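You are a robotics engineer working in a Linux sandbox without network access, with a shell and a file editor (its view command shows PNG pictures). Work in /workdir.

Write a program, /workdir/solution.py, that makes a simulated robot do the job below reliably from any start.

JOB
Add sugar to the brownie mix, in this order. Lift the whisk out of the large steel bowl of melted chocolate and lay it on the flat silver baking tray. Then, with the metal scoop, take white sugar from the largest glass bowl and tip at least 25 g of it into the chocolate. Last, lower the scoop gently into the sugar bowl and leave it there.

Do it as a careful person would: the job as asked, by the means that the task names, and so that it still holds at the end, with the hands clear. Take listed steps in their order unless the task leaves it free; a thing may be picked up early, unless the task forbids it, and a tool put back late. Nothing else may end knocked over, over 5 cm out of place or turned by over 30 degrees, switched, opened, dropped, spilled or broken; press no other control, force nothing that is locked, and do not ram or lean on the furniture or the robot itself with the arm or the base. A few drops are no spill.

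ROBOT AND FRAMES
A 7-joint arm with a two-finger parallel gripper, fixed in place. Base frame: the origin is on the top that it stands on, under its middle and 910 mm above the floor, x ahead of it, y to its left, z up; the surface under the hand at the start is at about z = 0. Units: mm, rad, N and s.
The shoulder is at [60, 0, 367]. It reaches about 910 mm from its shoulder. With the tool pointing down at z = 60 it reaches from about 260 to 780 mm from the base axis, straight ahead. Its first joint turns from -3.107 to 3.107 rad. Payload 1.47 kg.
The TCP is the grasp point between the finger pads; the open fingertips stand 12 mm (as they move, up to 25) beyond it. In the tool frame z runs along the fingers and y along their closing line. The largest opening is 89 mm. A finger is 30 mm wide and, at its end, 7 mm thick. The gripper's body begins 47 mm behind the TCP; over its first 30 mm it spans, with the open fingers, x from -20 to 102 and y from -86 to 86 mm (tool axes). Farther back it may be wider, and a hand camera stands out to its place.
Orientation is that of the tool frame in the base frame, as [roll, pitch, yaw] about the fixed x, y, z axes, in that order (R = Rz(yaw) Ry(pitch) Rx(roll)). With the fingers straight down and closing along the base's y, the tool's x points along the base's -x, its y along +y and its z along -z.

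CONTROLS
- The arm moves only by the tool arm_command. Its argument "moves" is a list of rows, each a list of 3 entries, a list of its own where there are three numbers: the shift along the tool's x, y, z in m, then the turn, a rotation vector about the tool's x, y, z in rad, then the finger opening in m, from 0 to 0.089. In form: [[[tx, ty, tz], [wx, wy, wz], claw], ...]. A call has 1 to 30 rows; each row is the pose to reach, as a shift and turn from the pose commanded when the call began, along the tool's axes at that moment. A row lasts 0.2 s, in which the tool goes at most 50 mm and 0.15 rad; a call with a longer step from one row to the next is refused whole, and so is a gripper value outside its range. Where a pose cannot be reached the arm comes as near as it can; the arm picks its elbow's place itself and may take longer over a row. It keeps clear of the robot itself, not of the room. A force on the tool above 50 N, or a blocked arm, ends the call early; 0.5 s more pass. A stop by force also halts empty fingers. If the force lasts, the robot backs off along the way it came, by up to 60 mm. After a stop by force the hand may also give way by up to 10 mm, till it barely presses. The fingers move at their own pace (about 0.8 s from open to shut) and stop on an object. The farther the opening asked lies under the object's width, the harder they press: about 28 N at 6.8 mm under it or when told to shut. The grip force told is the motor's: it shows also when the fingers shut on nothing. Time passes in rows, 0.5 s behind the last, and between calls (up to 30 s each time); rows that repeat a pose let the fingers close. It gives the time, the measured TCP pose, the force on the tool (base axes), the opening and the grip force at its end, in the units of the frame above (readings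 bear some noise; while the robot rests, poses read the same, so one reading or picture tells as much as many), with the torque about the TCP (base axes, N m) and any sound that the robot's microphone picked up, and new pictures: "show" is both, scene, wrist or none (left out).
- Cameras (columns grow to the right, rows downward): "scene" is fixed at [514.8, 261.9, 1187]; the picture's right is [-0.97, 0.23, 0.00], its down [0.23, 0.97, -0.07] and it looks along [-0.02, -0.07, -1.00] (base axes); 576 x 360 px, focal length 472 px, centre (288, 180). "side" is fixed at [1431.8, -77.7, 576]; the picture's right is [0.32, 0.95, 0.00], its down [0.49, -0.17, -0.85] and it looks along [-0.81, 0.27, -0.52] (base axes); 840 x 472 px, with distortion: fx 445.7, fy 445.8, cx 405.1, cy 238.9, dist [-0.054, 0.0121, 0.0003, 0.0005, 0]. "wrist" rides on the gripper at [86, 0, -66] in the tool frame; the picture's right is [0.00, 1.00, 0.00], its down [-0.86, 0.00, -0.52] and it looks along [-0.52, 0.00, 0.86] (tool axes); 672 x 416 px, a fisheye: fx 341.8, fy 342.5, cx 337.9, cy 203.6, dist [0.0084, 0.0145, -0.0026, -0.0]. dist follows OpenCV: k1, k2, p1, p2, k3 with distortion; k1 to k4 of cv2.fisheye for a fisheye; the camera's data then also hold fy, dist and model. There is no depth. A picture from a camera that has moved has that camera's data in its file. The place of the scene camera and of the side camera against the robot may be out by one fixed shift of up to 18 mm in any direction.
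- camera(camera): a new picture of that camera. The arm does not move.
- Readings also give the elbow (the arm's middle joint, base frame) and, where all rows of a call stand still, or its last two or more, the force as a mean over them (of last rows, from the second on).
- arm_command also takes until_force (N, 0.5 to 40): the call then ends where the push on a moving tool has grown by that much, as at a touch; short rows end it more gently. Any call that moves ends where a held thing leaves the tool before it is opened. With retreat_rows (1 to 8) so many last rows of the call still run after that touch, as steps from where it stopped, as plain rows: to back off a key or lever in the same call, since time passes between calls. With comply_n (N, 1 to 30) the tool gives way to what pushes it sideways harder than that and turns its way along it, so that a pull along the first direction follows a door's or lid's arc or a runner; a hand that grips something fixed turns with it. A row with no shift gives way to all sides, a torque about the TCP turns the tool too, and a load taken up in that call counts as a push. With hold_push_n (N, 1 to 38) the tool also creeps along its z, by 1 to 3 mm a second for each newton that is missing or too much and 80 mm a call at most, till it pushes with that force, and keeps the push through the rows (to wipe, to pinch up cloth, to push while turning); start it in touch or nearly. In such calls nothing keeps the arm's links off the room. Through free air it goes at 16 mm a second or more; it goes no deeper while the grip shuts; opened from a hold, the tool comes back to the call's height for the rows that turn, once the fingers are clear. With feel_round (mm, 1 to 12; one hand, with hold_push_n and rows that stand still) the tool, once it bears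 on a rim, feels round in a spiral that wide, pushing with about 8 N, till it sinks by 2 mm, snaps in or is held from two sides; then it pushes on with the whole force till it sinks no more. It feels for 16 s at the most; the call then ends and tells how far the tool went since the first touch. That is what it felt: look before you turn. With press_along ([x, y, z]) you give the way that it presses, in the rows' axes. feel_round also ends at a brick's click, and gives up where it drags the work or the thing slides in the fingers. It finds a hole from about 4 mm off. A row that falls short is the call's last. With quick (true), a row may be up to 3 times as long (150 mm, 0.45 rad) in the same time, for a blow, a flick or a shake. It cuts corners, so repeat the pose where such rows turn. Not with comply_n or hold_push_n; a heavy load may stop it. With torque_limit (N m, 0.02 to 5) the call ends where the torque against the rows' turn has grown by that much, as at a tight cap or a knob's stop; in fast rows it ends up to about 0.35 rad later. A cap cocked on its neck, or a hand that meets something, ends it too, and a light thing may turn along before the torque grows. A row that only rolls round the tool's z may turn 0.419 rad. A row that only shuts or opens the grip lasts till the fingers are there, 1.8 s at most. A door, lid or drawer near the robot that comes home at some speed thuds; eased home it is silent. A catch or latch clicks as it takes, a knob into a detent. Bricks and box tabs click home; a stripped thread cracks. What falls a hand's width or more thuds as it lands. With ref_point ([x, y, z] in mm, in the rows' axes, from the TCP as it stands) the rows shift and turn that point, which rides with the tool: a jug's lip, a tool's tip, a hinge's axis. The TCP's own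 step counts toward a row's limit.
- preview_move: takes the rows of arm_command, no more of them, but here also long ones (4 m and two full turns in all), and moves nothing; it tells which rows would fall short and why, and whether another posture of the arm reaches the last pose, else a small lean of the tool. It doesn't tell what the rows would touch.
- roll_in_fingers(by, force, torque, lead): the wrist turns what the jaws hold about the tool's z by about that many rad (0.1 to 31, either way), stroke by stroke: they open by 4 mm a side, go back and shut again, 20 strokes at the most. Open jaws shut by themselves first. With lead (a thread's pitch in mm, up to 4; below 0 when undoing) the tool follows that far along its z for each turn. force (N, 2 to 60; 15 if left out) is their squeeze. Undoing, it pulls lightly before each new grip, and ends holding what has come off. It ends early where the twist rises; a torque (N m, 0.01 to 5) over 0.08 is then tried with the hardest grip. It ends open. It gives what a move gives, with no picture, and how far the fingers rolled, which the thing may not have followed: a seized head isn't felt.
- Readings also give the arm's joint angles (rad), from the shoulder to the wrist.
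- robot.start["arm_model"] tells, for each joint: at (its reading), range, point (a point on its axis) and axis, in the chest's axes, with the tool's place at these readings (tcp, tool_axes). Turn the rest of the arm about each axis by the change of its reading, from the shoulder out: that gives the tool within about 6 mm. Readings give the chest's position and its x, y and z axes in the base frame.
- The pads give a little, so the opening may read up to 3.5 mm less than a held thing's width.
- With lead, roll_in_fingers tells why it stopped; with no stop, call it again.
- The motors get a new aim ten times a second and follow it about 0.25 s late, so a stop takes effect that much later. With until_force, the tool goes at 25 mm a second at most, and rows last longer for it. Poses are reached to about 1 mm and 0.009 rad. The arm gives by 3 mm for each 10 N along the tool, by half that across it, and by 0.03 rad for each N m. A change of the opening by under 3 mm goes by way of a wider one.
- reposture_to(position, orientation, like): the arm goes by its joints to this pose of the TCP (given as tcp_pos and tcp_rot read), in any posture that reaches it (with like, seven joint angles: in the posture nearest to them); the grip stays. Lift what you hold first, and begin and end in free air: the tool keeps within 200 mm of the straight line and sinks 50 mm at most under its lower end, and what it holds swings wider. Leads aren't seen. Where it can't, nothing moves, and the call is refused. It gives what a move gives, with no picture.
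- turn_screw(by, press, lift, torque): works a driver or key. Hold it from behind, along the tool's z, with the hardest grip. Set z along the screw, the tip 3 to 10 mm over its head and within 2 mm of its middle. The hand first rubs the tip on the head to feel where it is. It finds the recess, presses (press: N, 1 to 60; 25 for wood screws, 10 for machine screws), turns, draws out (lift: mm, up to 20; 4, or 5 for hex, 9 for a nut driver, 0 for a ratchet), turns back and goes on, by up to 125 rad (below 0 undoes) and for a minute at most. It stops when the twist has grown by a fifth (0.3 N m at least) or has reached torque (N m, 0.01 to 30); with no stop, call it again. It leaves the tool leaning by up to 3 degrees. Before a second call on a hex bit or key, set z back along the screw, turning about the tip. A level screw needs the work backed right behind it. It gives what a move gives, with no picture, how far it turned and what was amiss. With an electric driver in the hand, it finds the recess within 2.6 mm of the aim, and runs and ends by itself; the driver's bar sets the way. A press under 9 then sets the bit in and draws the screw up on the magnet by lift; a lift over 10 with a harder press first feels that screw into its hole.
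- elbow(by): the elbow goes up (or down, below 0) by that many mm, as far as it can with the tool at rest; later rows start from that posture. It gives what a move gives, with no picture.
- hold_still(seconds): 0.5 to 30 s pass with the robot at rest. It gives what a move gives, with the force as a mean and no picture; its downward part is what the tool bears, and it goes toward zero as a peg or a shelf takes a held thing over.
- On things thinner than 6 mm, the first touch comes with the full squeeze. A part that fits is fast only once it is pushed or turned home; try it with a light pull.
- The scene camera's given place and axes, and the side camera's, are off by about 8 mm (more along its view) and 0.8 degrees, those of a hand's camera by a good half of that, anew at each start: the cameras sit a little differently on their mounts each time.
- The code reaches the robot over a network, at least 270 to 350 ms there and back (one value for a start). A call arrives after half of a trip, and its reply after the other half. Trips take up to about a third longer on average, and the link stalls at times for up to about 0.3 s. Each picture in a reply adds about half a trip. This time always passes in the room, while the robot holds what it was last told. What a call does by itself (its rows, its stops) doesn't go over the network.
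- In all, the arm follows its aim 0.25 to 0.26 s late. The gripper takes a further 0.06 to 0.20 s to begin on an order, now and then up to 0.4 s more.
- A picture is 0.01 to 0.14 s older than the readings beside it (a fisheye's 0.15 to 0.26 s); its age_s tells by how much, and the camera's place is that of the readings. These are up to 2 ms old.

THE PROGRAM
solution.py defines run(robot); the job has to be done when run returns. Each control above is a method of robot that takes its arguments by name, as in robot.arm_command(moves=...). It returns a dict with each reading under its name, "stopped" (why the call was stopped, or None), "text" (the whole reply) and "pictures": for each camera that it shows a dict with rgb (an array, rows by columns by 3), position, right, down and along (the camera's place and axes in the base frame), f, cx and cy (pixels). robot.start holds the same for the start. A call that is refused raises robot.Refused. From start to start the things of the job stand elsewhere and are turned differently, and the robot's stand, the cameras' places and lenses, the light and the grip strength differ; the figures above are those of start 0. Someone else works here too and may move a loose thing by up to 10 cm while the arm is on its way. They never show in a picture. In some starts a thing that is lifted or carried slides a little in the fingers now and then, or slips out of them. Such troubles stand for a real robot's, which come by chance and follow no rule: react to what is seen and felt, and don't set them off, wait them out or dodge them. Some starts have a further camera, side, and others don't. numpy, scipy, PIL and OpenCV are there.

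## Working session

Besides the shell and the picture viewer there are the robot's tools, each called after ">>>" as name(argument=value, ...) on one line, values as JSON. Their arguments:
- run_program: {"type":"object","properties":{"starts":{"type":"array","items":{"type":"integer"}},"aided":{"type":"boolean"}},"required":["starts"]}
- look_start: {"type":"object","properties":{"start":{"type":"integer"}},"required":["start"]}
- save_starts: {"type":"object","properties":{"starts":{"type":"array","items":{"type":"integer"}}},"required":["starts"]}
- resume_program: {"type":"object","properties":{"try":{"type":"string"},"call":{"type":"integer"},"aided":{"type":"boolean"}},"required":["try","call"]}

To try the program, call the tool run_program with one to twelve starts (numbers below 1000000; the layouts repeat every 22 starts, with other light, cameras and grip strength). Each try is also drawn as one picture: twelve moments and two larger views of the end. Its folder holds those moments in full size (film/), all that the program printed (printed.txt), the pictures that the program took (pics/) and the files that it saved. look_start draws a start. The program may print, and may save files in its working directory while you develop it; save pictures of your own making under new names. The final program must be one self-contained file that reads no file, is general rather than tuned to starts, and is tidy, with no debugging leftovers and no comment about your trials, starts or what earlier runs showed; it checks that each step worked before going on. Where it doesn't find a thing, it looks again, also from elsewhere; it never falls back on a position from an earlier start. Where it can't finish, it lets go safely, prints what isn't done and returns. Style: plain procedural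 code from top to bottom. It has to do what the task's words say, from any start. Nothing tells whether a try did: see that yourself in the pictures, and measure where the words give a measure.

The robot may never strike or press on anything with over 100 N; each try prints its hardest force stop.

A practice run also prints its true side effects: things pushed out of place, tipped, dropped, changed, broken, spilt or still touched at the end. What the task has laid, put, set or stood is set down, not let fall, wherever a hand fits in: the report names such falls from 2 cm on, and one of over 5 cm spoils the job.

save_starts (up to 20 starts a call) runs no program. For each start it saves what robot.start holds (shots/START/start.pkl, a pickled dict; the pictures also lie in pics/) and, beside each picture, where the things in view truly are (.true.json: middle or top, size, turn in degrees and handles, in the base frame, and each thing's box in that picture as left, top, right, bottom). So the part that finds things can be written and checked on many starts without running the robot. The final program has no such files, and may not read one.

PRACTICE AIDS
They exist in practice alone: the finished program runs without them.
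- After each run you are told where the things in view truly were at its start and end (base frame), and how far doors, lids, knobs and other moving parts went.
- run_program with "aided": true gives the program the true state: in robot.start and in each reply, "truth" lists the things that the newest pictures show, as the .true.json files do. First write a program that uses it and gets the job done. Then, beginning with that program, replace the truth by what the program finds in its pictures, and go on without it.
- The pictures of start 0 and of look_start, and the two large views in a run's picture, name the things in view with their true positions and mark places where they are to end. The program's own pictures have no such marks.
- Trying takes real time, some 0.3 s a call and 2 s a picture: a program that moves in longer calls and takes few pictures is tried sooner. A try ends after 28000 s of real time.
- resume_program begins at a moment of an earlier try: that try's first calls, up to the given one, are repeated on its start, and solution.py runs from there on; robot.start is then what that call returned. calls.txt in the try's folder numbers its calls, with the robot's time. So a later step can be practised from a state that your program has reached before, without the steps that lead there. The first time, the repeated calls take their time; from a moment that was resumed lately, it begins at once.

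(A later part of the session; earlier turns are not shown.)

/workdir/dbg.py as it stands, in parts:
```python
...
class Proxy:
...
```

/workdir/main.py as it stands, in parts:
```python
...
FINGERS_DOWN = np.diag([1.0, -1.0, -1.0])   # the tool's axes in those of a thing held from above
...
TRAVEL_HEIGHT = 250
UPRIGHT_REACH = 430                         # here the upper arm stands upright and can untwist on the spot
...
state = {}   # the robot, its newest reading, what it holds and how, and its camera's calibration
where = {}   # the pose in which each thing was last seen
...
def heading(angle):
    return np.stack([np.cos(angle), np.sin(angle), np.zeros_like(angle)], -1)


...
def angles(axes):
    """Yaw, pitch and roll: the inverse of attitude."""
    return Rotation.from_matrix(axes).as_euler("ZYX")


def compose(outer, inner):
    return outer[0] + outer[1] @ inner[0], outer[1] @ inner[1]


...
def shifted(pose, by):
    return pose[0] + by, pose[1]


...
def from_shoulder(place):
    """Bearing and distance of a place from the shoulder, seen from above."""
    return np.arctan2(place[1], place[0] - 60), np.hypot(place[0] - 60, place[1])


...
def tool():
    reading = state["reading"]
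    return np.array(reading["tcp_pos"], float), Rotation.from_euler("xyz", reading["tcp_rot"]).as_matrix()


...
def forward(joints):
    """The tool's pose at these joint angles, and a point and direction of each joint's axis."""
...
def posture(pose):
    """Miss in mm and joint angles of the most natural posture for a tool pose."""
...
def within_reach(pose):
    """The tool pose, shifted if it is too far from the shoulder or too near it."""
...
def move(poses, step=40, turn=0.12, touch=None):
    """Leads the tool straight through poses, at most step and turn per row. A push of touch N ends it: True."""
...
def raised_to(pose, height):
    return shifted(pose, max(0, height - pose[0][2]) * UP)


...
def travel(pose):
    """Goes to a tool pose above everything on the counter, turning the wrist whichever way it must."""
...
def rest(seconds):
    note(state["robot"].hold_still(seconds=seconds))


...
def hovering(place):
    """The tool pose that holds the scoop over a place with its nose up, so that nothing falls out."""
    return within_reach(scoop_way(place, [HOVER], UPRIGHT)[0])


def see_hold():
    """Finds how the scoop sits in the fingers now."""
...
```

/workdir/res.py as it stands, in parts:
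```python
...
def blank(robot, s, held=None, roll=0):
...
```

>>> run_program(starts=[1007,2318,5541,9090,17263,40412,77777,123456,250001,481516,700003,999001])

```text
start 1007: the program ran to its end; ended at 456 s after 244 calls; force stops 0; side effects: none; picture: runs/063_start1007/film.png
truly, at the start (base frame, mm): steel balloon whisk middle [729.0, 279.0, 90.0], turned 140.0 degrees; baking sheet top [883.0, 30.0, 4.0], turned 0.0 degrees; flour scoop middle [434.0, -14.0, 21.0], turned -39.0 degrees; large glass bowl of sugar middle [272.0, 302.0, 53.0], turned -96.0 degrees; large steel mixing bowl middle [678.0, 333.0, 53.0], turned 0.0 degrees; sugar bowl top [272.0, 302.0, 5.0], turned -96.0 degrees
truly, at the end (base frame, mm): steel balloon whisk middle [889.0, 20.0, 28.0], turned 23.0 degrees; baking sheet top [883.0, 30.0, 4.0], turned 0.0 degrees; flour scoop middle [248.0, 325.0, 75.0], turned 144.0 degrees; large glass bowl of sugar middle [272.0, 302.0, 53.0], turned -96.0 degrees; large steel mixing bowl middle [678.0, 333.0, 53.0], turned 0.0 degrees; sugar bowl top [272.0, 302.0, 5.0], turned -96.0 degrees; glass bowl of flour middle [213.0, 620.0, 43.0], turned 0.0 degrees; small glass bowl of cocoa middle [408.0, 635.0, 28.0], turned 0.0 degrees
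truly, parts that move: right bench cupboard door turns from 0 (shut) to 108 (open) degrees: 0 at the start, 0 to 0 on the way, 0 at the end; left bench cupboard door turns from 0 (shut) to 108 (open) degrees: 0 at the start, 0 to 0 on the way, 0 at the end; stand mixer beater turns from 0 (shut) to 180 (open) degrees: 0 at the start, 0 to 0 on the way, 0 at the end; stand mixer head turns from 0 (shut) to 50 (open) degrees: -0 at the start, -0 to -0 on the way, -0 at the end; top left bench unit drawer slides from 0 (shut) to 475 (open) mm: 0 at the start, 0 to 0 on the way, 0 at the end; kitchen scale tare button slides from 0 (shut) to 2 (open) mm: -0 at the start, -0 to -0 on the way, -0 at the end
Done: about 61 g of sugar went into the chocolate.

start 2318: the program ran to its end; ended at 249 s after 93 calls; force stops 0; side effects: none; picture: runs/063_start2318/film.png
truly, at the start (base frame, mm): steel balloon whisk middle [734.0, 229.0, 90.0], turned 140.0 degrees; baking sheet top [888.0, -20.0, 4.0], turned 0.0 degrees; flour scoop middle [435.0, -99.0, 21.0], turned -158.0 degrees; large glass bowl of sugar middle [320.0, 206.0, 53.0], turned 21.0 degrees; large steel mixing bowl middle [683.0, 283.0, 53.0], turned 0.0 degrees; sugar bowl top [320.0, 206.0, 5.0], turned 21.0 degrees
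truly, at the end (base frame, mm): steel balloon whisk middle [893.0, -29.0, 28.0], turned 24.0 degrees; baking sheet top [888.0, -20.0, 4.0], turned 0.0 degrees; flour scoop middle [301.0, 236.0, 78.0], turned 128.0 degrees; large glass bowl of sugar middle [320.0, 206.0, 53.0], turned 21.0 degrees; large steel mixing bowl middle [683.0, 283.0, 53.0], turned 0.0 degrees; sugar bowl top [320.0, 206.0, 5.0], turned 21.0 degrees; glass bowl of flour middle [218.0, 570.0, 43.0], turned 0.0 degrees; small glass bowl of cocoa middle [413.0, 585.0, 28.0], turned 0.0 degrees
truly, parts that move: right bench cupboard door turns from 0 (shut) to 108 (open) degrees: 0 at the start, 0 to 0 on the way, 0 at the end; top left bench unit drawer slides from 0 (shut) to 475 (open) mm: 0 at the start, 0 to 0 on the way, 0 at the end; left bench cupboard door turns from 0 (shut) to 108 (open) degrees: 0 at the start, 0 to 0 on the way, 0 at the end; stand mixer beater turns from 0 (shut) to 180 (open) degrees: 0 at the start, 0 to 0 on the way, 0 at the end
Done: about 60 g of sugar went into the chocolate.

start 5541: the program ran to its end; ended at 242 s after 93 calls; force stops 0; side effects: none; picture: runs/063_start5541/film.png
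truly, at the start (base frame, mm): steel balloon whisk middle [704.0, 279.0, 90.0], turned 140.0 degrees; baking sheet top [858.0, 30.0, 4.0], turned 0.0 degrees; flour scoop middle [495.0, 28.0, 21.0], turned 31.0 degrees; large glass bowl of sugar middle [307.0, 304.0, 53.0], turned -67.0 degrees; large steel mixing bowl middle [653.0, 333.0, 53.0], turned 0.0 degrees; sugar bowl top [307.0, 304.0, 5.0], turned -67.0 degrees
truly, at the end (base frame, mm): steel balloon whisk middle [848.0, 28.0, 29.0], turned 26.0 degrees; baking sheet top [858.0, 30.0, 4.0], turned 0.0 degrees; flour scoop middle [281.0, 331.0, 79.0], turned 140.0 degrees; large glass bowl of sugar middle [307.0, 304.0, 53.0], turned -67.0 degrees; large steel mixing bowl middle [653.0, 333.0, 53.0], turned 0.0 degrees; sugar bowl top [307.0, 304.0, 5.0], turned -67.0 degrees; glass bowl of flour middle [188.0, 620.0, 43.0], turned 0.0 degrees; small glass bowl of cocoa middle [383.0, 635.0, 28.0], turned 0.0 degrees; stand mixer beater middle [-70.0, 535.0, 131.0], turned to 0.0 degrees (shut 0.0, open 180.0); mixer bowl middle [-52.0, 535.0, 116.0], turned 0.0 degrees
truly, parts that move: stand mixer head turns from 0 (shut) to 50 (open) degrees: -0 at the start, -0 to -0 on the way, -0 at the end; kitchen scale tare button slides from 0 (shut) to 2 (open) mm: -0 at the start, -0 to -0 on the way, -0 at the end; stand mixer beater turns from 0 (shut) to 180 (open) degrees: 0 at the start, 0 to 0 on the way, 0 at the end
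Done: about 63 g of sugar went into the chocolate.

start 9090: the program ran to its end; ended at 284 s after 112 calls; force stops 0; side effects: none; picture: runs/063_start9090/film.png
truly, at the start (base frame, mm): steel balloon whisk middle [696.0, 251.0, 90.0], turned 140.0 degrees; baking sheet top [850.0, 2.0, 4.0], turned 0.0 degrees; flour scoop middle [428.0, -21.0, 21.0], turned 0.0 degrees; large glass bowl of sugar middle [288.0, 235.0, 53.0], turned 84.0 degrees; large steel mixing bowl middle [645.0, 305.0, 53.0], turned 0.0 degrees; sugar bowl top [288.0, 235.0, 5.0], turned 84.0 degrees
truly, at the end (base frame, mm): steel balloon whisk middle [845.0, 3.0, 29.0], turned 26.0 degrees; baking sheet top [850.0, 2.0, 4.0], turned 0.0 degrees; flour scoop middle [263.0, 264.0, 77.0], turned 136.0 degrees; large glass bowl of sugar middle [288.0, 235.0, 53.0], turned 84.0 degrees; large steel mixing bowl middle [645.0, 305.0, 53.0], turned 0.0 degrees; sugar bowl top [288.0, 235.0, 5.0], turned 84.0 degrees; glass bowl of flour middle [180.0, 592.0, 43.0], turned 0.0 degrees; small glass bowl of cocoa middle [375.0, 607.0, 28.0], turned 0.0 degrees
truly, parts that move: right bench cupboard door turns from 0 (shut) to 108 (open) degrees: 0 at the start, 0 to 0 on the way, 0 at the end; left bench cupboard door turns from 0 (shut) to 108 (open) degrees: 0 at the start, 0 to 0 on the way, 0 at the end; top left bench unit drawer slides from 0 (shut) to 475 (open) mm: 0 at the start, 0 to 0 on the way, 0 at the end
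Trouble: the scoop is not in the fingers
Done: about 72 g of sugar went into the chocolate.

start 17263: the program ran to its end; ended at 248 s after 93 calls; force stops 0; side effects: none; picture: runs/063_start17263/film.png
truly, at the start (base frame, mm): steel balloon whisk middle [696.0, 245.0, 90.0], turned 140.0 degrees; baking sheet top [845.0, -66.0, 4.0], turned 2.0 degrees; flour scoop middle [373.0, 3.0, 21.0], turned -179.0 degrees; large glass bowl of sugar middle [329.0, 269.0, 53.0], turned 177.0 degrees; large steel mixing bowl middle [645.0, 299.0, 53.0], turned 0.0 degrees; sugar bowl top [329.0, 269.0, 5.0], turned 177.0 degrees
truly, at the end (base frame, mm): steel balloon whisk middle [843.0, -68.0, 29.0], turned 28.0 degrees; baking sheet top [845.0, -66.0, 4.0], turned 2.0 degrees; flour scoop middle [307.0, 295.0, 78.0], turned 134.0 degrees; large glass bowl of sugar middle [329.0, 269.0, 53.0], turned 177.0 degrees; large steel mixing bowl middle [645.0, 299.0, 53.0], turned 0.0 degrees; sugar bowl top [329.0, 269.0, 5.0], turned 177.0 degrees; glass bowl of flour middle [180.0, 586.0, 43.0], turned 0.0 degrees; small glass bowl of cocoa middle [375.0, 601.0, 28.0], turned 0.0 degrees; egg middle [560.0, 581.0, 39.0], turned -1.0 degrees
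truly, parts that move: right bench cupboard door turns from 0 (shut) to 108 (open) degrees: 0 at the start, 0 to 0 on the way, 0 at the end; top left bench unit drawer slides from 0 (shut) to 475 (open) mm: 0 at the start, 0 to 0 on the way, 0 at the end; stand mixer beater turns from 0 (shut) to 180 (open) degrees: 0 at the start, 0 to 0 on the way, 0 at the end
Done: about 68 g of sugar went into the chocolate.

start 40412: the program ran to its end; ended at 263 s after 101 calls; force stops 0; side effects: none; picture: runs/063_start40412/film.png
truly, at the start (base frame, mm): steel balloon whisk middle [696.0, 241.0, 90.0], turned 140.0 degrees; baking sheet top [850.0, -8.0, 4.0], turned 0.0 degrees; flour scoop middle [436.0, -16.0, 21.0], turned -6.0 degrees; large glass bowl of sugar middle [350.0, 192.0, 53.0], turned 0.0 degrees; large steel mixing bowl middle [645.0, 295.0, 53.0], turned 0.0 degrees; sugar bowl top [350.0, 192.0, 5.0], turned 0.0 degrees
truly, at the end (base frame, mm): steel balloon whisk middle [846.0, -10.0, 29.0], turned 26.0 degrees; baking sheet top [850.0, -8.0, 4.0], turned 0.0 degrees; flour scoop middle [330.0, 225.0, 78.0], turned 123.0 degrees; large glass bowl of sugar middle [350.0, 192.0, 53.0], turned 0.0 degrees; large steel mixing bowl middle [645.0, 295.0, 53.0], turned 0.0 degrees; sugar bowl top [350.0, 192.0, 5.0], turned 0.0 degrees; small glass bowl of cocoa middle [375.0, 597.0, 28.0], turned 0.0 degrees; glass bowl of flour middle [180.0, 582.0, 43.0], turned 0.0 degrees
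truly, parts that move: right bench cupboard door turns from 0 (shut) to 108 (open) degrees: 0 at the start, 0 to 0 on the way, 0 at the end; left bench cupboard door turns from 0 (shut) to 108 (open) degrees: 0 at the start, 0 to 0 on the way, 0 at the end; top left bench unit drawer slides from 0 (shut) to 475 (open) mm: 0 at the start, 0 to 0 on the way, 0 at the end
Done: about 62 g of sugar went into the chocolate.

start 77777: the program ran to its end; ended at 275 s after 113 calls; force stops 0; side effects: spilled 5 ml or g; something was spilt; picture: runs/063_start77777/film.png
truly, at the start (base frame, mm): steel balloon whisk middle [721.0, 279.0, 90.0], turned 140.0 degrees; baking sheet top [874.0, 30.0, 4.0], turned 0.0 degrees; flour scoop middle [500.0, -50.0, 21.0], turned 179.0 degrees; large glass bowl of sugar middle [353.0, 220.0, 53.0], turned 176.0 degrees; large steel mixing bowl middle [670.0, 333.0, 53.0], turned 0.0 degrees; sugar bowl top [353.0, 220.0, 5.0], turned 176.0 degrees
truly, at the end (base frame, mm): steel balloon whisk middle [866.0, 26.0, 29.0], turned 25.0 degrees; baking sheet top [874.0, 30.0, 4.0], turned 0.0 degrees; flour scoop middle [331.0, 252.0, 79.0], turned 127.0 degrees; large glass bowl of sugar middle [353.0, 220.0, 53.0], turned 176.0 degrees; large steel mixing bowl middle [670.0, 333.0, 53.0], turned 0.0 degrees; sugar bowl top [353.0, 220.0, 5.0], turned 176.0 degrees; small glass bowl of cocoa middle [399.0, 635.0, 28.0], turned 0.0 degrees; glass bowl of flour middle [204.0, 620.0, 43.0], turned 0.0 degrees
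truly, parts that move: right bench cupboard door turns from 0 (shut) to 108 (open) degrees: 0 at the start, 0 to 0 on the way, 0 at the end; top left bench unit drawer slides from 0 (shut) to 475 (open) mm: 0 at the start, 0 to 0 on the way, 0 at the end; left bench cupboard door turns from 0 (shut) to 108 (open) degrees: 0 at the start, 0 to 0 on the way, 0 at the end; stand mixer beater turns from 0 (shut) to 180 (open) degrees: 0 at the start, 0 to 0 on the way, 0 at the end; kitchen scale tare button slides from 0 (shut) to 2 (open) mm: -0 at the start, -0 to -0 on the way, -0 at the end
Trouble: the scoop is not in the fingers
Done: about 62 g of sugar went into the chocolate.

start 123456: the program ran to its end; ended at 219 s after 107 calls; force stops 0; side effects: scoop is still touched; picture: runs/063_start123456/film.png
truly, at the start (base frame, mm): steel balloon whisk middle [648.0, 279.0, 90.0], turned 140.0 degrees; baking sheet top [802.0, 30.0, 4.0], turned 0.0 degrees; flour scoop middle [331.0, -36.0, 21.0], turned -52.0 degrees; large glass bowl of sugar middle [272.0, 243.0, 53.0], turned -93.0 degrees; large steel mixing bowl middle [597.0, 333.0, 53.0], turned 0.0 degrees; sugar bowl top [272.0, 243.0, 5.0], turned -93.0 degrees
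truly, at the end (base frame, mm): steel balloon whisk middle [802.0, 30.0, 29.0], turned 26.0 degrees; baking sheet top [802.0, 30.0, 4.0], turned 0.0 degrees; flour scoop middle [257.0, 262.0, 173.0], turned 138.0 degrees; large glass bowl of sugar middle [272.0, 243.0, 53.0], turned -93.0 degrees; large steel mixing bowl middle [597.0, 333.0, 53.0], turned 0.0 degrees; glass bowl of flour middle [132.0, 620.0, 43.0], turned 0.0 degrees; small glass bowl of cocoa middle [327.0, 635.0, 28.0], turned 0.0 degrees; top left bench unit drawer middle [35.0, 117.0, -131.0], slid to 0.0 (shut 0.0, open 475.0); kitchen scale middle [-150.0, 280.0, 9.0], turned 0.0 degrees; mixer bowl middle [-102.0, 535.0, 116.0], turned 0.0 degrees; stand mixer beater middle [-120.0, 535.0, 131.0], turned to 0.0 degrees (shut 0.0, open 180.0)
truly, parts that move: right bench cupboard door turns from 0 (shut) to 108 (open) degrees: 0 at the start, 0 to 0 on the way, 0 at the end; top left bench unit drawer slides from 0 (shut) to 475 (open) mm: 0 at the start, 0 to 0 on the way, 0 at the end; second left bench unit drawer slides from 0 (shut) to 475 (open) mm: 0 at the start, 0 to 0 on the way, 0 at the end; stand mixer beater turns from 0 (shut) to 180 (open) degrees: 0 at the start, 0 to 0 on the way, 0 at the end
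Trouble: the scoop is no longer where it was
Trouble: it found no way there; nothing moved
Trouble: the arm fell short (out of reach)
Trouble: the arm fell short (out of reach)
Trouble: the arm fell short (out of reach)
Trouble: the arm fell short (out of reach)
Trouble: the arm fell short (out of reach)
Trouble: the arm fell short (out of reach)
Not done: tipping 25 g of sugar into the chocolate; leaving the scoop in the sugar bowl

start 250001: the program ran to its end; ended at 240 s after 94 calls; force stops 0; side effects: none; picture: runs/063_start250001/film.png
truly, at the start (base frame, mm): steel balloon whisk middle [696.0, 245.0, 90.0], turned 140.0 degrees; baking sheet top [845.0, -66.0, 4.0], turned 2.0 degrees; flour scoop middle [373.0, 3.0, 21.0], turned -179.0 degrees; large glass bowl of sugar middle [329.0, 269.0, 53.0], turned 177.0 degrees; large steel mixing bowl middle [645.0, 299.0, 53.0], turned 0.0 degrees; sugar bowl top [329.0, 269.0, 5.0], turned 177.0 degrees
truly, at the end (base frame, mm): steel balloon whisk middle [838.0, -67.0, 29.0], turned 28.0 degrees; baking sheet top [845.0, -66.0, 4.0], turned 2.0 degrees; flour scoop middle [305.0, 302.0, 79.0], turned 135.0 degrees; large glass bowl of sugar middle [329.0, 269.0, 53.0], turned 177.0 degrees; large steel mixing bowl middle [645.0, 299.0, 53.0], turned 0.0 degrees; sugar bowl top [329.0, 269.0, 5.0], turned 177.0 degrees; small glass bowl of cocoa middle [375.0, 601.0, 28.0], turned 0.0 degrees; glass bowl of flour middle [180.0, 586.0, 43.0], turned 0.0 degrees; egg middle [560.0, 581.0, 39.0], turned -1.0 degrees; egg middle [620.0, 581.0, 39.0], turned 1.0 degrees; egg middle [560.0, 640.0, 39.0], turned 0.0 degrees
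truly, parts that move: right bench cupboard door turns from 0 (shut) to 108 (open) degrees: 0 at the start, 0 to 0 on the way, 0 at the end; top left bench unit drawer slides from 0 (shut) to 475 (open) mm: 0 at the start, 0 to 0 on the way, 0 at the end; second left bench unit drawer slides from 0 (shut) to 475 (open) mm: 0 at the start, 0 to 0 on the way, 0 at the end; stand mixer beater turns from 0 (shut) to 180 (open) degrees: 0 at the start, 0 to 0 on the way, 0 at the end; stand mixer head turns from 0 (shut) to 50 (open) degrees: -0 at the start, -0 to -0 on the way, -0 at the end
Done: about 62 g of sugar went into the chocolate.

start 481516: the program ran to its end; ended at 242 s after 95 calls; force stops 0; side effects: none; picture: runs/063_start481516/film.png
truly, at the start (base frame, mm): steel balloon whisk middle [643.0, 279.0, 90.0], turned 140.0 degrees; baking sheet top [797.0, 30.0, 4.0], turned 0.0 degrees; flour scoop middle [432.0, -20.0, 21.0], turned 5.0 degrees; large glass bowl of sugar middle [297.0, 230.0, 53.0], turned 0.0 degrees; large steel mixing bowl middle [592.0, 333.0, 53.0], turned 0.0 degrees; sugar bowl top [297.0, 230.0, 5.0], turned 0.0 degrees; small glass bowl of cocoa middle [322.0, 635.0, 28.0], turned 0.0 degrees
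truly, at the end (base frame, mm): steel balloon whisk middle [793.0, 27.0, 29.0], turned 26.0 degrees; baking sheet top [797.0, 30.0, 4.0], turned 0.0 degrees; flour scoop middle [272.0, 259.0, 78.0], turned 133.0 degrees; large glass bowl of sugar middle [297.0, 230.0, 53.0], turned 0.0 degrees; large steel mixing bowl middle [592.0, 333.0, 53.0], turned 0.0 degrees; sugar bowl top [297.0, 230.0, 5.0], turned 0.0 degrees; small glass bowl of cocoa middle [322.0, 635.0, 28.0], turned 0.0 degrees; glass bowl of flour middle [127.0, 620.0, 43.0], turned 0.0 degrees
truly, parts that move: left bench cupboard door turns from 0 (shut) to 108 (open) degrees: 0 at the start, 0 to 0 on the way, 0 at the end; top left bench unit drawer slides from 0 (shut) to 475 (open) mm: 0 at the start, 0 to 0 on the way, 0 at the end; stand mixer beater turns from 0 (shut) to 180 (open) degrees: 0 at the start, 0 to 0 on the way, 0 at the end
Done: about 56 g of sugar went into the chocolate.

start 700003: the program ran to its end; ended at 240 s after 93 calls; force stops 0; side effects: none; picture: runs/063_start700003/film.png
truly, at the start (base frame, mm): steel balloon whisk middle [721.0, 279.0, 90.0], turned 140.0 degrees; baking sheet top [874.0, 30.0, 4.0], turned 0.0 degrees; flour scoop middle [500.0, -50.0, 21.0], turned 179.0 degrees; large glass bowl of sugar middle [353.0, 220.0, 53.0], turned 176.0 degrees; large steel mixing bowl middle [670.0, 333.0, 53.0], turned 0.0 degrees; sugar bowl top [353.0, 220.0, 5.0], turned 176.0 degrees
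truly, at the end (base frame, mm): steel balloon whisk middle [875.0, 20.0, 28.0], turned 23.0 degrees; baking sheet top [874.0, 30.0, 4.0], turned 0.0 degrees; flour scoop middle [337.0, 252.0, 78.0], turned 126.0 degrees; large glass bowl of sugar middle [353.0, 220.0, 53.0], turned 176.0 degrees; large steel mixing bowl middle [670.0, 333.0, 53.0], turned 0.0 degrees; sugar bowl top [353.0, 220.0, 5.0], turned 176.0 degrees; small glass bowl of cocoa middle [399.0, 635.0, 28.0], turned 0.0 degrees; glass bowl of flour middle [204.0, 620.0, 43.0], turned 0.0 degrees
truly, parts that move: right bench cupboard door turns from 0 (shut) to 108 (open) degrees: 0 at the start, 0 to 0 on the way, 0 at the end; top left bench unit drawer slides from 0 (shut) to 475 (open) mm: 0 at the start, 0 to 0 on the way, 0 at the end; left bench cupboard door turns from 0 (shut) to 108 (open) degrees: 0 at the start, 0 to 0 on the way, 0 at the end; stand mixer beater turns from 0 (shut) to 180 (open) degrees: 0 at the start, 0 to 0 on the way, 0 at the end
Done: about 61 g of sugar went into the chocolate.

start 999001: the program ran to its end; ended at 287 s after 125 calls; force stops 0; side effects: none; picture: runs/063_start999001/film.png
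truly, at the start (base frame, mm): steel balloon whisk middle [702.0, 279.0, 90.0], turned 140.0 degrees; baking sheet top [855.0, 30.0, 4.0], turned 0.0 degrees; flour scoop middle [396.0, 7.0, 21.0], turned 159.0 degrees; large glass bowl of sugar middle [355.0, 230.0, 53.0], turned 0.0 degrees; large steel mixing bowl middle [651.0, 333.0, 53.0], turned 0.0 degrees; sugar bowl top [355.0, 230.0, 5.0], turned 0.0 degrees; stand mixer head middle [-70.0, 616.0, 286.0], turned to -0.0 degrees (shut 0.0, open 50.0); glass bowl of flour middle [185.0, 620.0, 43.0], turned 0.0 degrees; stand mixer plug middle [115.0, 788.0, 180.0], turned 0.0 degrees; stand mixer beater middle [-70.0, 535.0, 131.0], turned to 0.0 degrees (shut 0.0, open 180.0); mixer bowl middle [-52.0, 535.0, 116.0], turned 0.0 degrees; small glass bowl of cocoa middle [380.0, 635.0, 28.0], turned 0.0 degrees
truly, at the end (base frame, mm): steel balloon whisk middle [856.0, 19.0, 28.0], turned 24.0 degrees; baking sheet top [855.0, 30.0, 4.0], turned 0.0 degrees; flour scoop middle [333.0, 263.0, 78.0], turned 128.0 degrees; large glass bowl of sugar middle [355.0, 230.0, 53.0], turned 0.0 degrees; large steel mixing bowl middle [651.0, 333.0, 53.0], turned 0.0 degrees; sugar bowl top [355.0, 230.0, 5.0], turned 0.0 degrees; small glass bowl of cocoa middle [380.0, 635.0, 28.0], turned 0.0 degrees; glass bowl of flour middle [185.0, 620.0, 43.0], turned 0.0 degrees
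truly, parts that move: stand mixer head turns from 0 (shut) to 50 (open) degrees: -0 at the start, -0 to -0 on the way, -0 at the end; stand mixer beater turns from 0 (shut) to 180 (open) degrees: 0 at the start, 0 to 0 on the way, 0 at the end; right bench cupboard door turns from 0 (shut) to 108 (open) degrees: 0 at the start, 0 to 0 on the way, 0 at the end; kitchen scale tare button slides from 0 (shut) to 2 (open) mm: -0 at the start, -0 to -0 on the way, -0 at the end
Trouble: the scoop is no longer where it was
Done: about 58 g of sugar went into the chocolate.
```

View /workdir/runs/063_start123456/film.png

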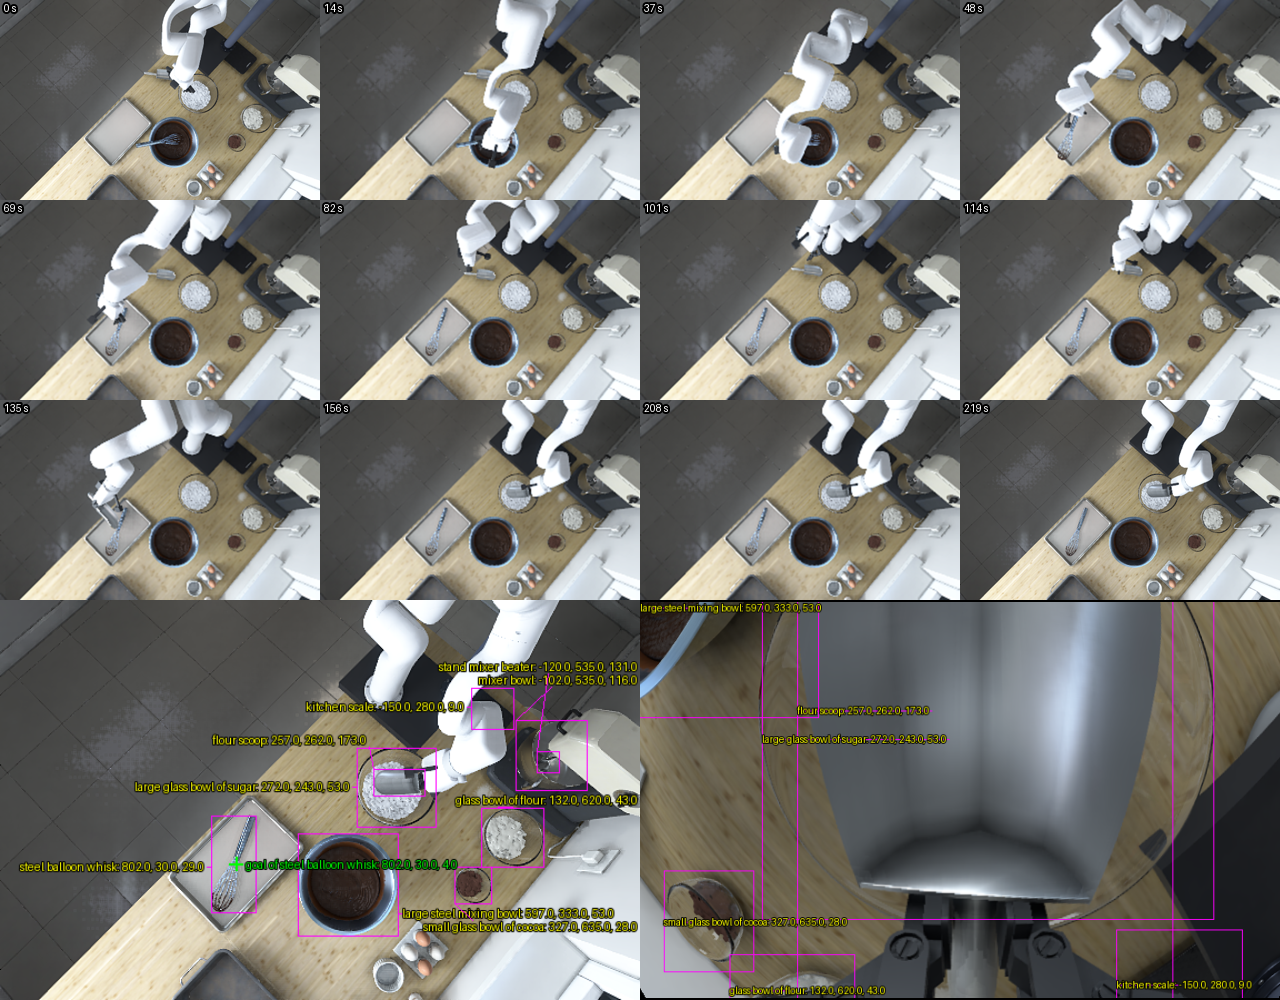

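```bash
cd /workdir; sed -n 55,107p runs/063_start123456/calls.txt | tr '\n' ';'; echo; for s in 1007 40412 77777; do awk '{printf "%s", substr($4,1,1)=="c"?"c":(substr($4,1,1)=="a"?"a":(substr($4,1,1)=="r"?"R":"_"))}' runs/063_start$s/calls.txt; echo; done
```

```text
55 112.1 s arm_command;56 112.4 s camera;57 114.3 s arm_command;58 114.6 s camera;59 118.3 s arm_command;60 118.6 s camera;61 120.8 s arm_command;62 122.4 s arm_command;63 127.7 s arm_command;64 128.0 s camera;65 129.9 s arm_command;66 132.6 s arm_command;67 134.7 s reposture_to;68 136.3 s hold_still;69 137.3 s arm_command;70 137.6 s camera;71 144.9 s arm_command;72 145.2 s camera;73 156.4 s hold_still;74 157.5 s arm_command;75 158.5 s arm_command;76 159.8 s hold_still;77 160.8 s arm_command;78 161.1 s camera;79 162.7 s arm_command;80 163.0 s camera;81 174.3 s hold_still;82 175.3 s arm_command;83 176.6 s hold_still;84 177.6 s arm_command;85 177.9 s camera;86 179.6 s arm_command;87 179.9 s camera;88 191.1 s hold_still;89 192.2 s arm_command;90 193.5 s hold_still;91 194.5 s arm_command;92 194.8 s camera;93 196.4 s arm_command;94 196.8 s camera;95 208.0 s hold_still;96 209.0 s arm_command;97 210.0 s arm_command;98 211.3 s hold_still;99 212.3 s arm_command;100 213.4 s arm_command;101 214.7 s hold_still;102 215.9 s arm_command;103 217.2 s hold_still;104 218.2 s arm_command;105 219.3 s arm_command;
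RcRcRcRcRacacacaaa_acaaaaaaaRcRcRcRcRaacacacaaacaRacac_cacccacccaccccacccacccacccacccacccaccccacccacccacccacccacccaccccacccacccacccaccaaaa_cac_caccaa_aa_cacaRacacccacccaccccacccacccacccacccacccaccccacccacccacccacccacccaccccacccacccacccaccaaaaac
RcRcRcRcRacacacaaa_acaaaaaaaRcRcRcRcRaacacacaaacaaRRRRRRacac_caccaaaa_cac_caccaa_aa_cacaRacaccaaaaac
RcRcRcRcRacacacaaa_acaaaaaaaRcRcRcRcRaacacacaaa_aaaRcRcRaacacacaaacaRacac_caccaaaa_cac_caccaa_aa_cacaRacaccaaaaac
```

```bash
cd /workdir; cat > x20.py <<'EOF'
VERBOSE = False
def trace():
    global note
    np.set_printoptions(precision=2)
    n0 = note
    def note(r):
        n0(r); print('   ', np.array(r['joint angles']), tool()[0].round(), 'elbow', r['elbow'], [l[:150] for l in r['text'].split('\n') if 'reach' in l])
    s0 = Proxy.__getattr__
    def rep(self, **k):
        try: return self.r.reposture_to(**k)
        except self.Refused as e:
            print('    REFUSED', np.round(k['position']), np.round(k['like'], 2)); raise
    Proxy.reposture_to = rep
def run(robot):
    blank(robot, 123456, 'scoop'); trace(); rest(.5); see_hold()
    print(state['arm']['range'].T, np.degrees(angles(compose(tool(), state['hold'])[1])))
    print('natural here', posture(tool()), 'goal', posture(within_reach(raised_to(hovering(where['sugar bowl'][0]), 250))))
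    try: travel(hovering(where['sugar bowl'][0]))
    except Exception as e: print('T', e)
EOF
cat main.py dbg.py res.py x20.py > solution.py
```

```text
(no output)
```

>>> resume_program(try="063_start123456", call=61)

```text
start 123456: the program ran to its end; ended at 135 s after 6 calls; force stops 0; side effects: scoop is still touched; picture: runs/064_start123456/film.png
truly, at the start (base frame, mm): steel balloon whisk middle [648.0, 279.0, 90.0], turned 140.0 degrees; baking sheet top [802.0, 30.0, 4.0], turned 0.0 degrees; flour scoop middle [331.0, -36.0, 21.0], turned -52.0 degrees; large glass bowl of sugar middle [272.0, 243.0, 53.0], turned -93.0 degrees; large steel mixing bowl middle [597.0, 333.0, 53.0], turned 0.0 degrees; sugar bowl top [272.0, 243.0, 5.0], turned -93.0 degrees
truly, at the end (base frame, mm): steel balloon whisk middle [802.0, 30.0, 29.0], turned 26.0 degrees; baking sheet top [802.0, 30.0, 4.0], turned 0.0 degrees; flour scoop middle [263.0, 261.0, 148.0], turned 140.0 degrees; large glass bowl of sugar middle [272.0, 243.0, 53.0], turned -93.0 degrees; large steel mixing bowl middle [597.0, 333.0, 53.0], turned 0.0 degrees; glass bowl of flour middle [132.0, 620.0, 43.0], turned 0.0 degrees; small glass bowl of cocoa middle [327.0, 635.0, 28.0], turned 0.0 degrees; top left bench unit drawer middle [35.0, 117.0, -131.0], slid to 0.0 (shut 0.0, open 475.0); kitchen scale middle [-150.0, 280.0, 9.0], turned 0.0 degrees; mixer bowl middle [-102.0, 535.0, 116.0], turned 0.0 degrees; stand mixer beater middle [-120.0, 535.0, 131.0], turned to 0.0 degrees (shut 0.0, open 180.0)
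truly, parts that move: right bench cupboard door turns from 0 (shut) to 108 (open) degrees: 0 at the start, 0 to 0 on the way, 0 at the end; top left bench unit drawer slides from 0 (shut) to 475 (open) mm: 0 at the start, 0 to 0 on the way, 0 at the end; second left bench unit drawer slides from 0 (shut) to 475 (open) mm: 0 at the start, 0 to 0 on the way, 0 at the end; stand mixer beater turns from 0 (shut) to 180 (open) degrees: 0 at the start, 0 to 0 on the way, 0 at the end
    [-0.34  0.35  0.12  3.    0.04 -0.23 -2.5 ] [294. -44.  28.] elbow [204.9, -47.4, 623.7] []
[[-3.05 -2.02 -3.05 -0.05 -3.05 -1.66 -3.05]
 [ 3.05  2.06  3.05  3.16  3.05  3.11  3.05]] [127.91   0.65  -9.96]
natural here (np.float64(6.498994684204141e-13), array([-0.26,  0.35, -0.02,  2.99, -0.18, -0.23, -2.33])) goal (np.float64(2.206985337942224e-13), array([ 1.19, -0.35,  0.  ,  2.63, -0.34,  0.9 ,  2.12]))
    [-0.34 -0.82  0.13  2.93  0.15  1.01 -2.56] [293. -44. 250.] elbow [-108.5, 68.0, 605.6] []
    [ 1.19 -0.35  0.01  2.63 -0.34  0.9   2.12] [227. 287. 250.] elbow [39.7, -44.8, 659.1] []
    [ 1.11 -0.1   0.04  2.71 -0.48  0.59  2.27] [228. 287. 161.] elbow [65.8, 21.3, 663.4] []
```

>>> resume_program(try="063_start123456", call=64)

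```text
start 123456: the program ran to its end; ended at 138 s after 8 calls; force stops 0; side effects: scoop is still touched; picture: runs/065_start123456/film.png
truly, at the start (base frame, mm): steel balloon whisk middle [648.0, 279.0, 90.0], turned 140.0 degrees; baking sheet top [802.0, 30.0, 4.0], turned 0.0 degrees; flour scoop middle [331.0, -36.0, 21.0], turned -52.0 degrees; large glass bowl of sugar middle [272.0, 243.0, 53.0], turned -93.0 degrees; large steel mixing bowl middle [597.0, 333.0, 53.0], turned 0.0 degrees; sugar bowl top [272.0, 243.0, 5.0], turned -93.0 degrees
truly, at the end (base frame, mm): steel balloon whisk middle [802.0, 30.0, 29.0], turned 26.0 degrees; baking sheet top [802.0, 30.0, 4.0], turned 0.0 degrees; flour scoop middle [720.0, -51.0, 310.0], turned -94.0 degrees; large glass bowl of sugar middle [272.0, 243.0, 53.0], turned -93.0 degrees; large steel mixing bowl middle [597.0, 333.0, 53.0], turned 0.0 degrees; sugar bowl top [272.0, 243.0, 5.0], turned -93.0 degrees; baking tray middle [802.0, 30.0, 9.0], turned 0.0 degrees
truly, parts that move: top left bench unit drawer slides from 0 (shut) to 475 (open) mm: 0 at the start, 0 to 0 on the way, 0 at the end; second left bench unit drawer slides from 0 (shut) to 475 (open) mm: 0 at the start, 0 to 0 on the way, 0 at the end
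    [ 1.25  0.47 -1.76  2.62 -2.37 -0.76 -0.23] [295. -45. 176.] elbow [143.9, 102.4, 635.2] []
[[-3.05 -2.02 -3.05 -0.05 -3.05 -1.66 -3.05]
 [ 3.05  2.06  3.05  3.16  3.05  3.11  3.05]] [128.7    0.93 -10.07]
natural here (np.float64(1.5493214408610611e-12), array([-0.21, -0.58,  0.01,  3.05,  0.06,  0.65, -2.48])) goal (np.float64(2.505785604952792e-13), array([ 1.19, -0.34,  0.  ,  2.63, -0.35,  0.91,  2.14]))
    [ 1.46  0.62 -2.06  2.54 -2.46 -1.04 -0.18] [294. -44. 250.] elbow [125.9, 143.9, 618.0] []
    REFUSED [227. 287. 250.] [ 1.19 -0.34  0.    2.63 -0.35  0.91  2.14]
    [ 0.62  0.79 -1.28  1.78 -2.29 -1.23 -0.01] [483. -81. 250.] elbow [265.8, 86.0, 559.4] []
    [ 0.39  0.49 -0.82  1.83 -1.55 -0.38  0.  ] [714. -87. 320.] elbow [231.8, 27.4, 608.2] []
    REFUSED [ 695. -157.  393.] [ 0.19  0.22 -0.41  1.9  -0.78  0.43  0.  ]
T it found no way there; nothing moved
```

```bash
cd /workdir; sed -i '/^def run/,$d' x20.py; cat > x21.py <<'EOF'
def attempt(j, like=True, pose=None):
    p, a = pose or forward(j)[0]
    k = dict(position=p.tolist(), orientation=Rotation.from_matrix(a).as_euler("xyz").tolist())
    if like: k['like'] = j.tolist()
    try:
        r = state['robot'].r.reposture_to(**k); print('OK', p.round(), j, 'tilt %.0f' % np.degrees(np.arccos(-a[2, 2])), r['text'][:0]); note(r); return True
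    except state['robot'].Refused as e:
        print('no', p.round(), j, 'tilt %.0f' % np.degrees(np.arccos(-a[2, 2])), e); return False
def run(robot):
    blank(robot, 123456, 'scoop'); trace(); rest(.5)
    move([within_reach(raised_to(tool(), TRAVEL_HEIGHT))], step=25)
    bearing, distance = from_shoulder(tool()[0])
    move([shifted(tool(), (UPRIGHT_REACH - distance) * heading(bearing))], step=25)
    goal = posture((np.array([520.0, 0.0, 380.0]), FINGERS_DOWN))[1]
    j = np.array(state['reading']['joint angles'])
    attempt(j + (goal - j) / 3)
    for n in range(8):
        j = np.array(state['reading']['joint angles'])
        if np.abs(j - goal).max() < .1: break
        for share in (.5, .4, .6, .25, .75, .1, 1):
            if attempt(j + (goal - j) * share): break
        else: break
    print(state['reading']['text'])
EOF
cat main.py dbg.py res.py x20.py x21.py > solution.py
```

```text
(no output)
```

>>> resume_program(try="063_start123456", call=64)

```text
start 123456: the program ran to its end; ended at 148 s after 16 calls; force stops 0; side effects: scoop is still touched; picture: runs/066_start123456/film.png
truly, at the start (base frame, mm): steel balloon whisk middle [648.0, 279.0, 90.0], turned 140.0 degrees; baking sheet top [802.0, 30.0, 4.0], turned 0.0 degrees; flour scoop middle [331.0, -36.0, 21.0], turned -52.0 degrees; large glass bowl of sugar middle [272.0, 243.0, 53.0], turned -93.0 degrees; large steel mixing bowl middle [597.0, 333.0, 53.0], turned 0.0 degrees; sugar bowl top [272.0, 243.0, 5.0], turned -93.0 degrees
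truly, at the end (base frame, mm): steel balloon whisk middle [802.0, 30.0, 29.0], turned 26.0 degrees; baking sheet top [802.0, 30.0, 4.0], turned 0.0 degrees; flour scoop middle [560.0, 0.0, 373.0], turned -179.0 degrees; large glass bowl of sugar middle [272.0, 243.0, 53.0], turned -93.0 degrees; large steel mixing bowl middle [597.0, 333.0, 53.0], turned 0.0 degrees; sugar bowl top [272.0, 243.0, 5.0], turned -93.0 degrees
truly, parts that move: top left bench unit drawer slides from 0 (shut) to 475 (open) mm: 0 at the start, 0 to 0 on the way, 0 at the end; second left bench unit drawer slides from 0 (shut) to 475 (open) mm: 0 at the start, 0 to 0 on the way, 0 at the end
  [ 1.25  0.47 -1.76  2.62 -2.37 -0.76 -0.23] [295. -45. 176.] elbow [143.9, 102.4, 635.2] []
    [ 1.46  0.62 -2.06  2.54 -2.46 -1.04 -0.18] [294. -44. 251.] elbow [125.9, 144.9, 618.0] []
    [ 0.61  0.79 -1.28  1.78 -2.29 -1.23 -0.01] [483. -81. 250.] elbow [266.8, 86.0, 559.4] []
OK [714. -88. 321.] [ 0.41  0.51 -0.86  1.84 -1.53 -0.4  -0.  ] tilt 51 
    [ 0.38  0.49 -0.81  1.83 -1.54 -0.39 -0.01] [714. -87. 320.] elbow [231.8, 26.4, 608.2] []
no [ 696. -157.  393.] [ 0.19  0.22 -0.41  1.9  -0.77  0.43 -0.  ] tilt 47 it found no way there; nothing moved
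no [ 717. -155.  393.] [ 0.23  0.27 -0.49  1.88 -0.93  0.27 -0.01] tilt 52 it found no way there; nothing moved
no [ 668. -148.  389.] [ 0.15  0.16 -0.33  1.91 -0.62  0.59 -0.  ] tilt 39 it found no way there; nothing moved
OK [ 736. -135.  379.] [ 0.28  0.35 -0.61  1.86 -1.16  0.02 -0.01] tilt 57 
    [ 0.28  0.35 -0.61  1.87 -1.14  0.02 -0.02] [ 736. -136.  380.] elbow [204.0, 9.4, 628.4] []
OK [ 661. -143.  386.] [ 0.14  0.15 -0.3   1.91 -0.57  0.63 -0.01] tilt 37 
    [ 0.21  0.15 -0.38  1.92 -0.56  0.62 -0.02] [ 661. -142.  387.] elbow [152.2, -0.9, 649.7] []
OK [597. -86. 375.] [ 0.11  0.04 -0.19  1.94 -0.28  0.94 -0.01] tilt 19 
    [ 0.24  0.04 -0.32  1.94 -0.27  0.93 -0.01] [597. -86. 375.] elbow [123.8, -0.9, 656.9] []
OK [560. -46. 374.] [ 0.12 -0.01 -0.16  1.95 -0.14  1.09 -0.01] tilt 10 
    [ 0.25 -0.01 -0.29  1.95 -0.14  1.08 -0.01] [561. -46. 374.] elbow [110.4, -3.5, 661.0] []
OK [541. -24. 376.] [ 0.13 -0.04 -0.15  1.95 -0.07  1.16 -0.  ] tilt 5 
    [ 0.26 -0.03 -0.28  1.95 -0.07  1.17  0.01] [541. -23. 376.] elbow [100.3, -6.3, 661.3] []
OK [530. -12. 378.] [ 0.13 -0.05 -0.14  1.95 -0.04  1.21  0.  ] tilt 2 
    [ 0.27 -0.04 -0.28  1.95 -0.04  1.21  0.  ] [530. -12. 377.] elbow [100.6, -2.7, 663.6] []
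OK [525.  -6. 379.] [ 0.13 -0.05 -0.14  1.95 -0.02  1.23  0.  ] tilt 1 
    [ 0.27 -0.05 -0.27  1.95 -0.04  1.23  0.01] [525.  -6. 379.] elbow [97.8, -4.4, 661.5] []
OK [523.  -3. 380.] [ 0.14 -0.06 -0.14  1.95 -0.02  1.24  0.01] tilt 1 
    [ 0.27 -0.06 -0.27  1.96 -0.02  1.23  0.01] [522.  -2. 380.] elbow [94.8, -7.7, 661.5] []
clock: 148.2
tcp_pos: [522.5, -2.3, 379.8]
tcp_rot: [3.136, -0.009, 0.003]
wrist_force: [0.3, -0.3, 1.0]
wrist_torque: [0.0, 0.06, -0.02]
opening: 17.8
grasp_force: 28.0
joint angles: [0.274, -0.061, -0.269, 1.957, -0.023, 1.234, 0.009]
elbow: [94.8, -7.7, 661.5]
chest position: [0.1, 0.2, 367.2]
chest axes: [[1.0, 0.0, 0.0], [0.0, 1.0, 0.0], [0.0, 0.0, 1.0]]
```

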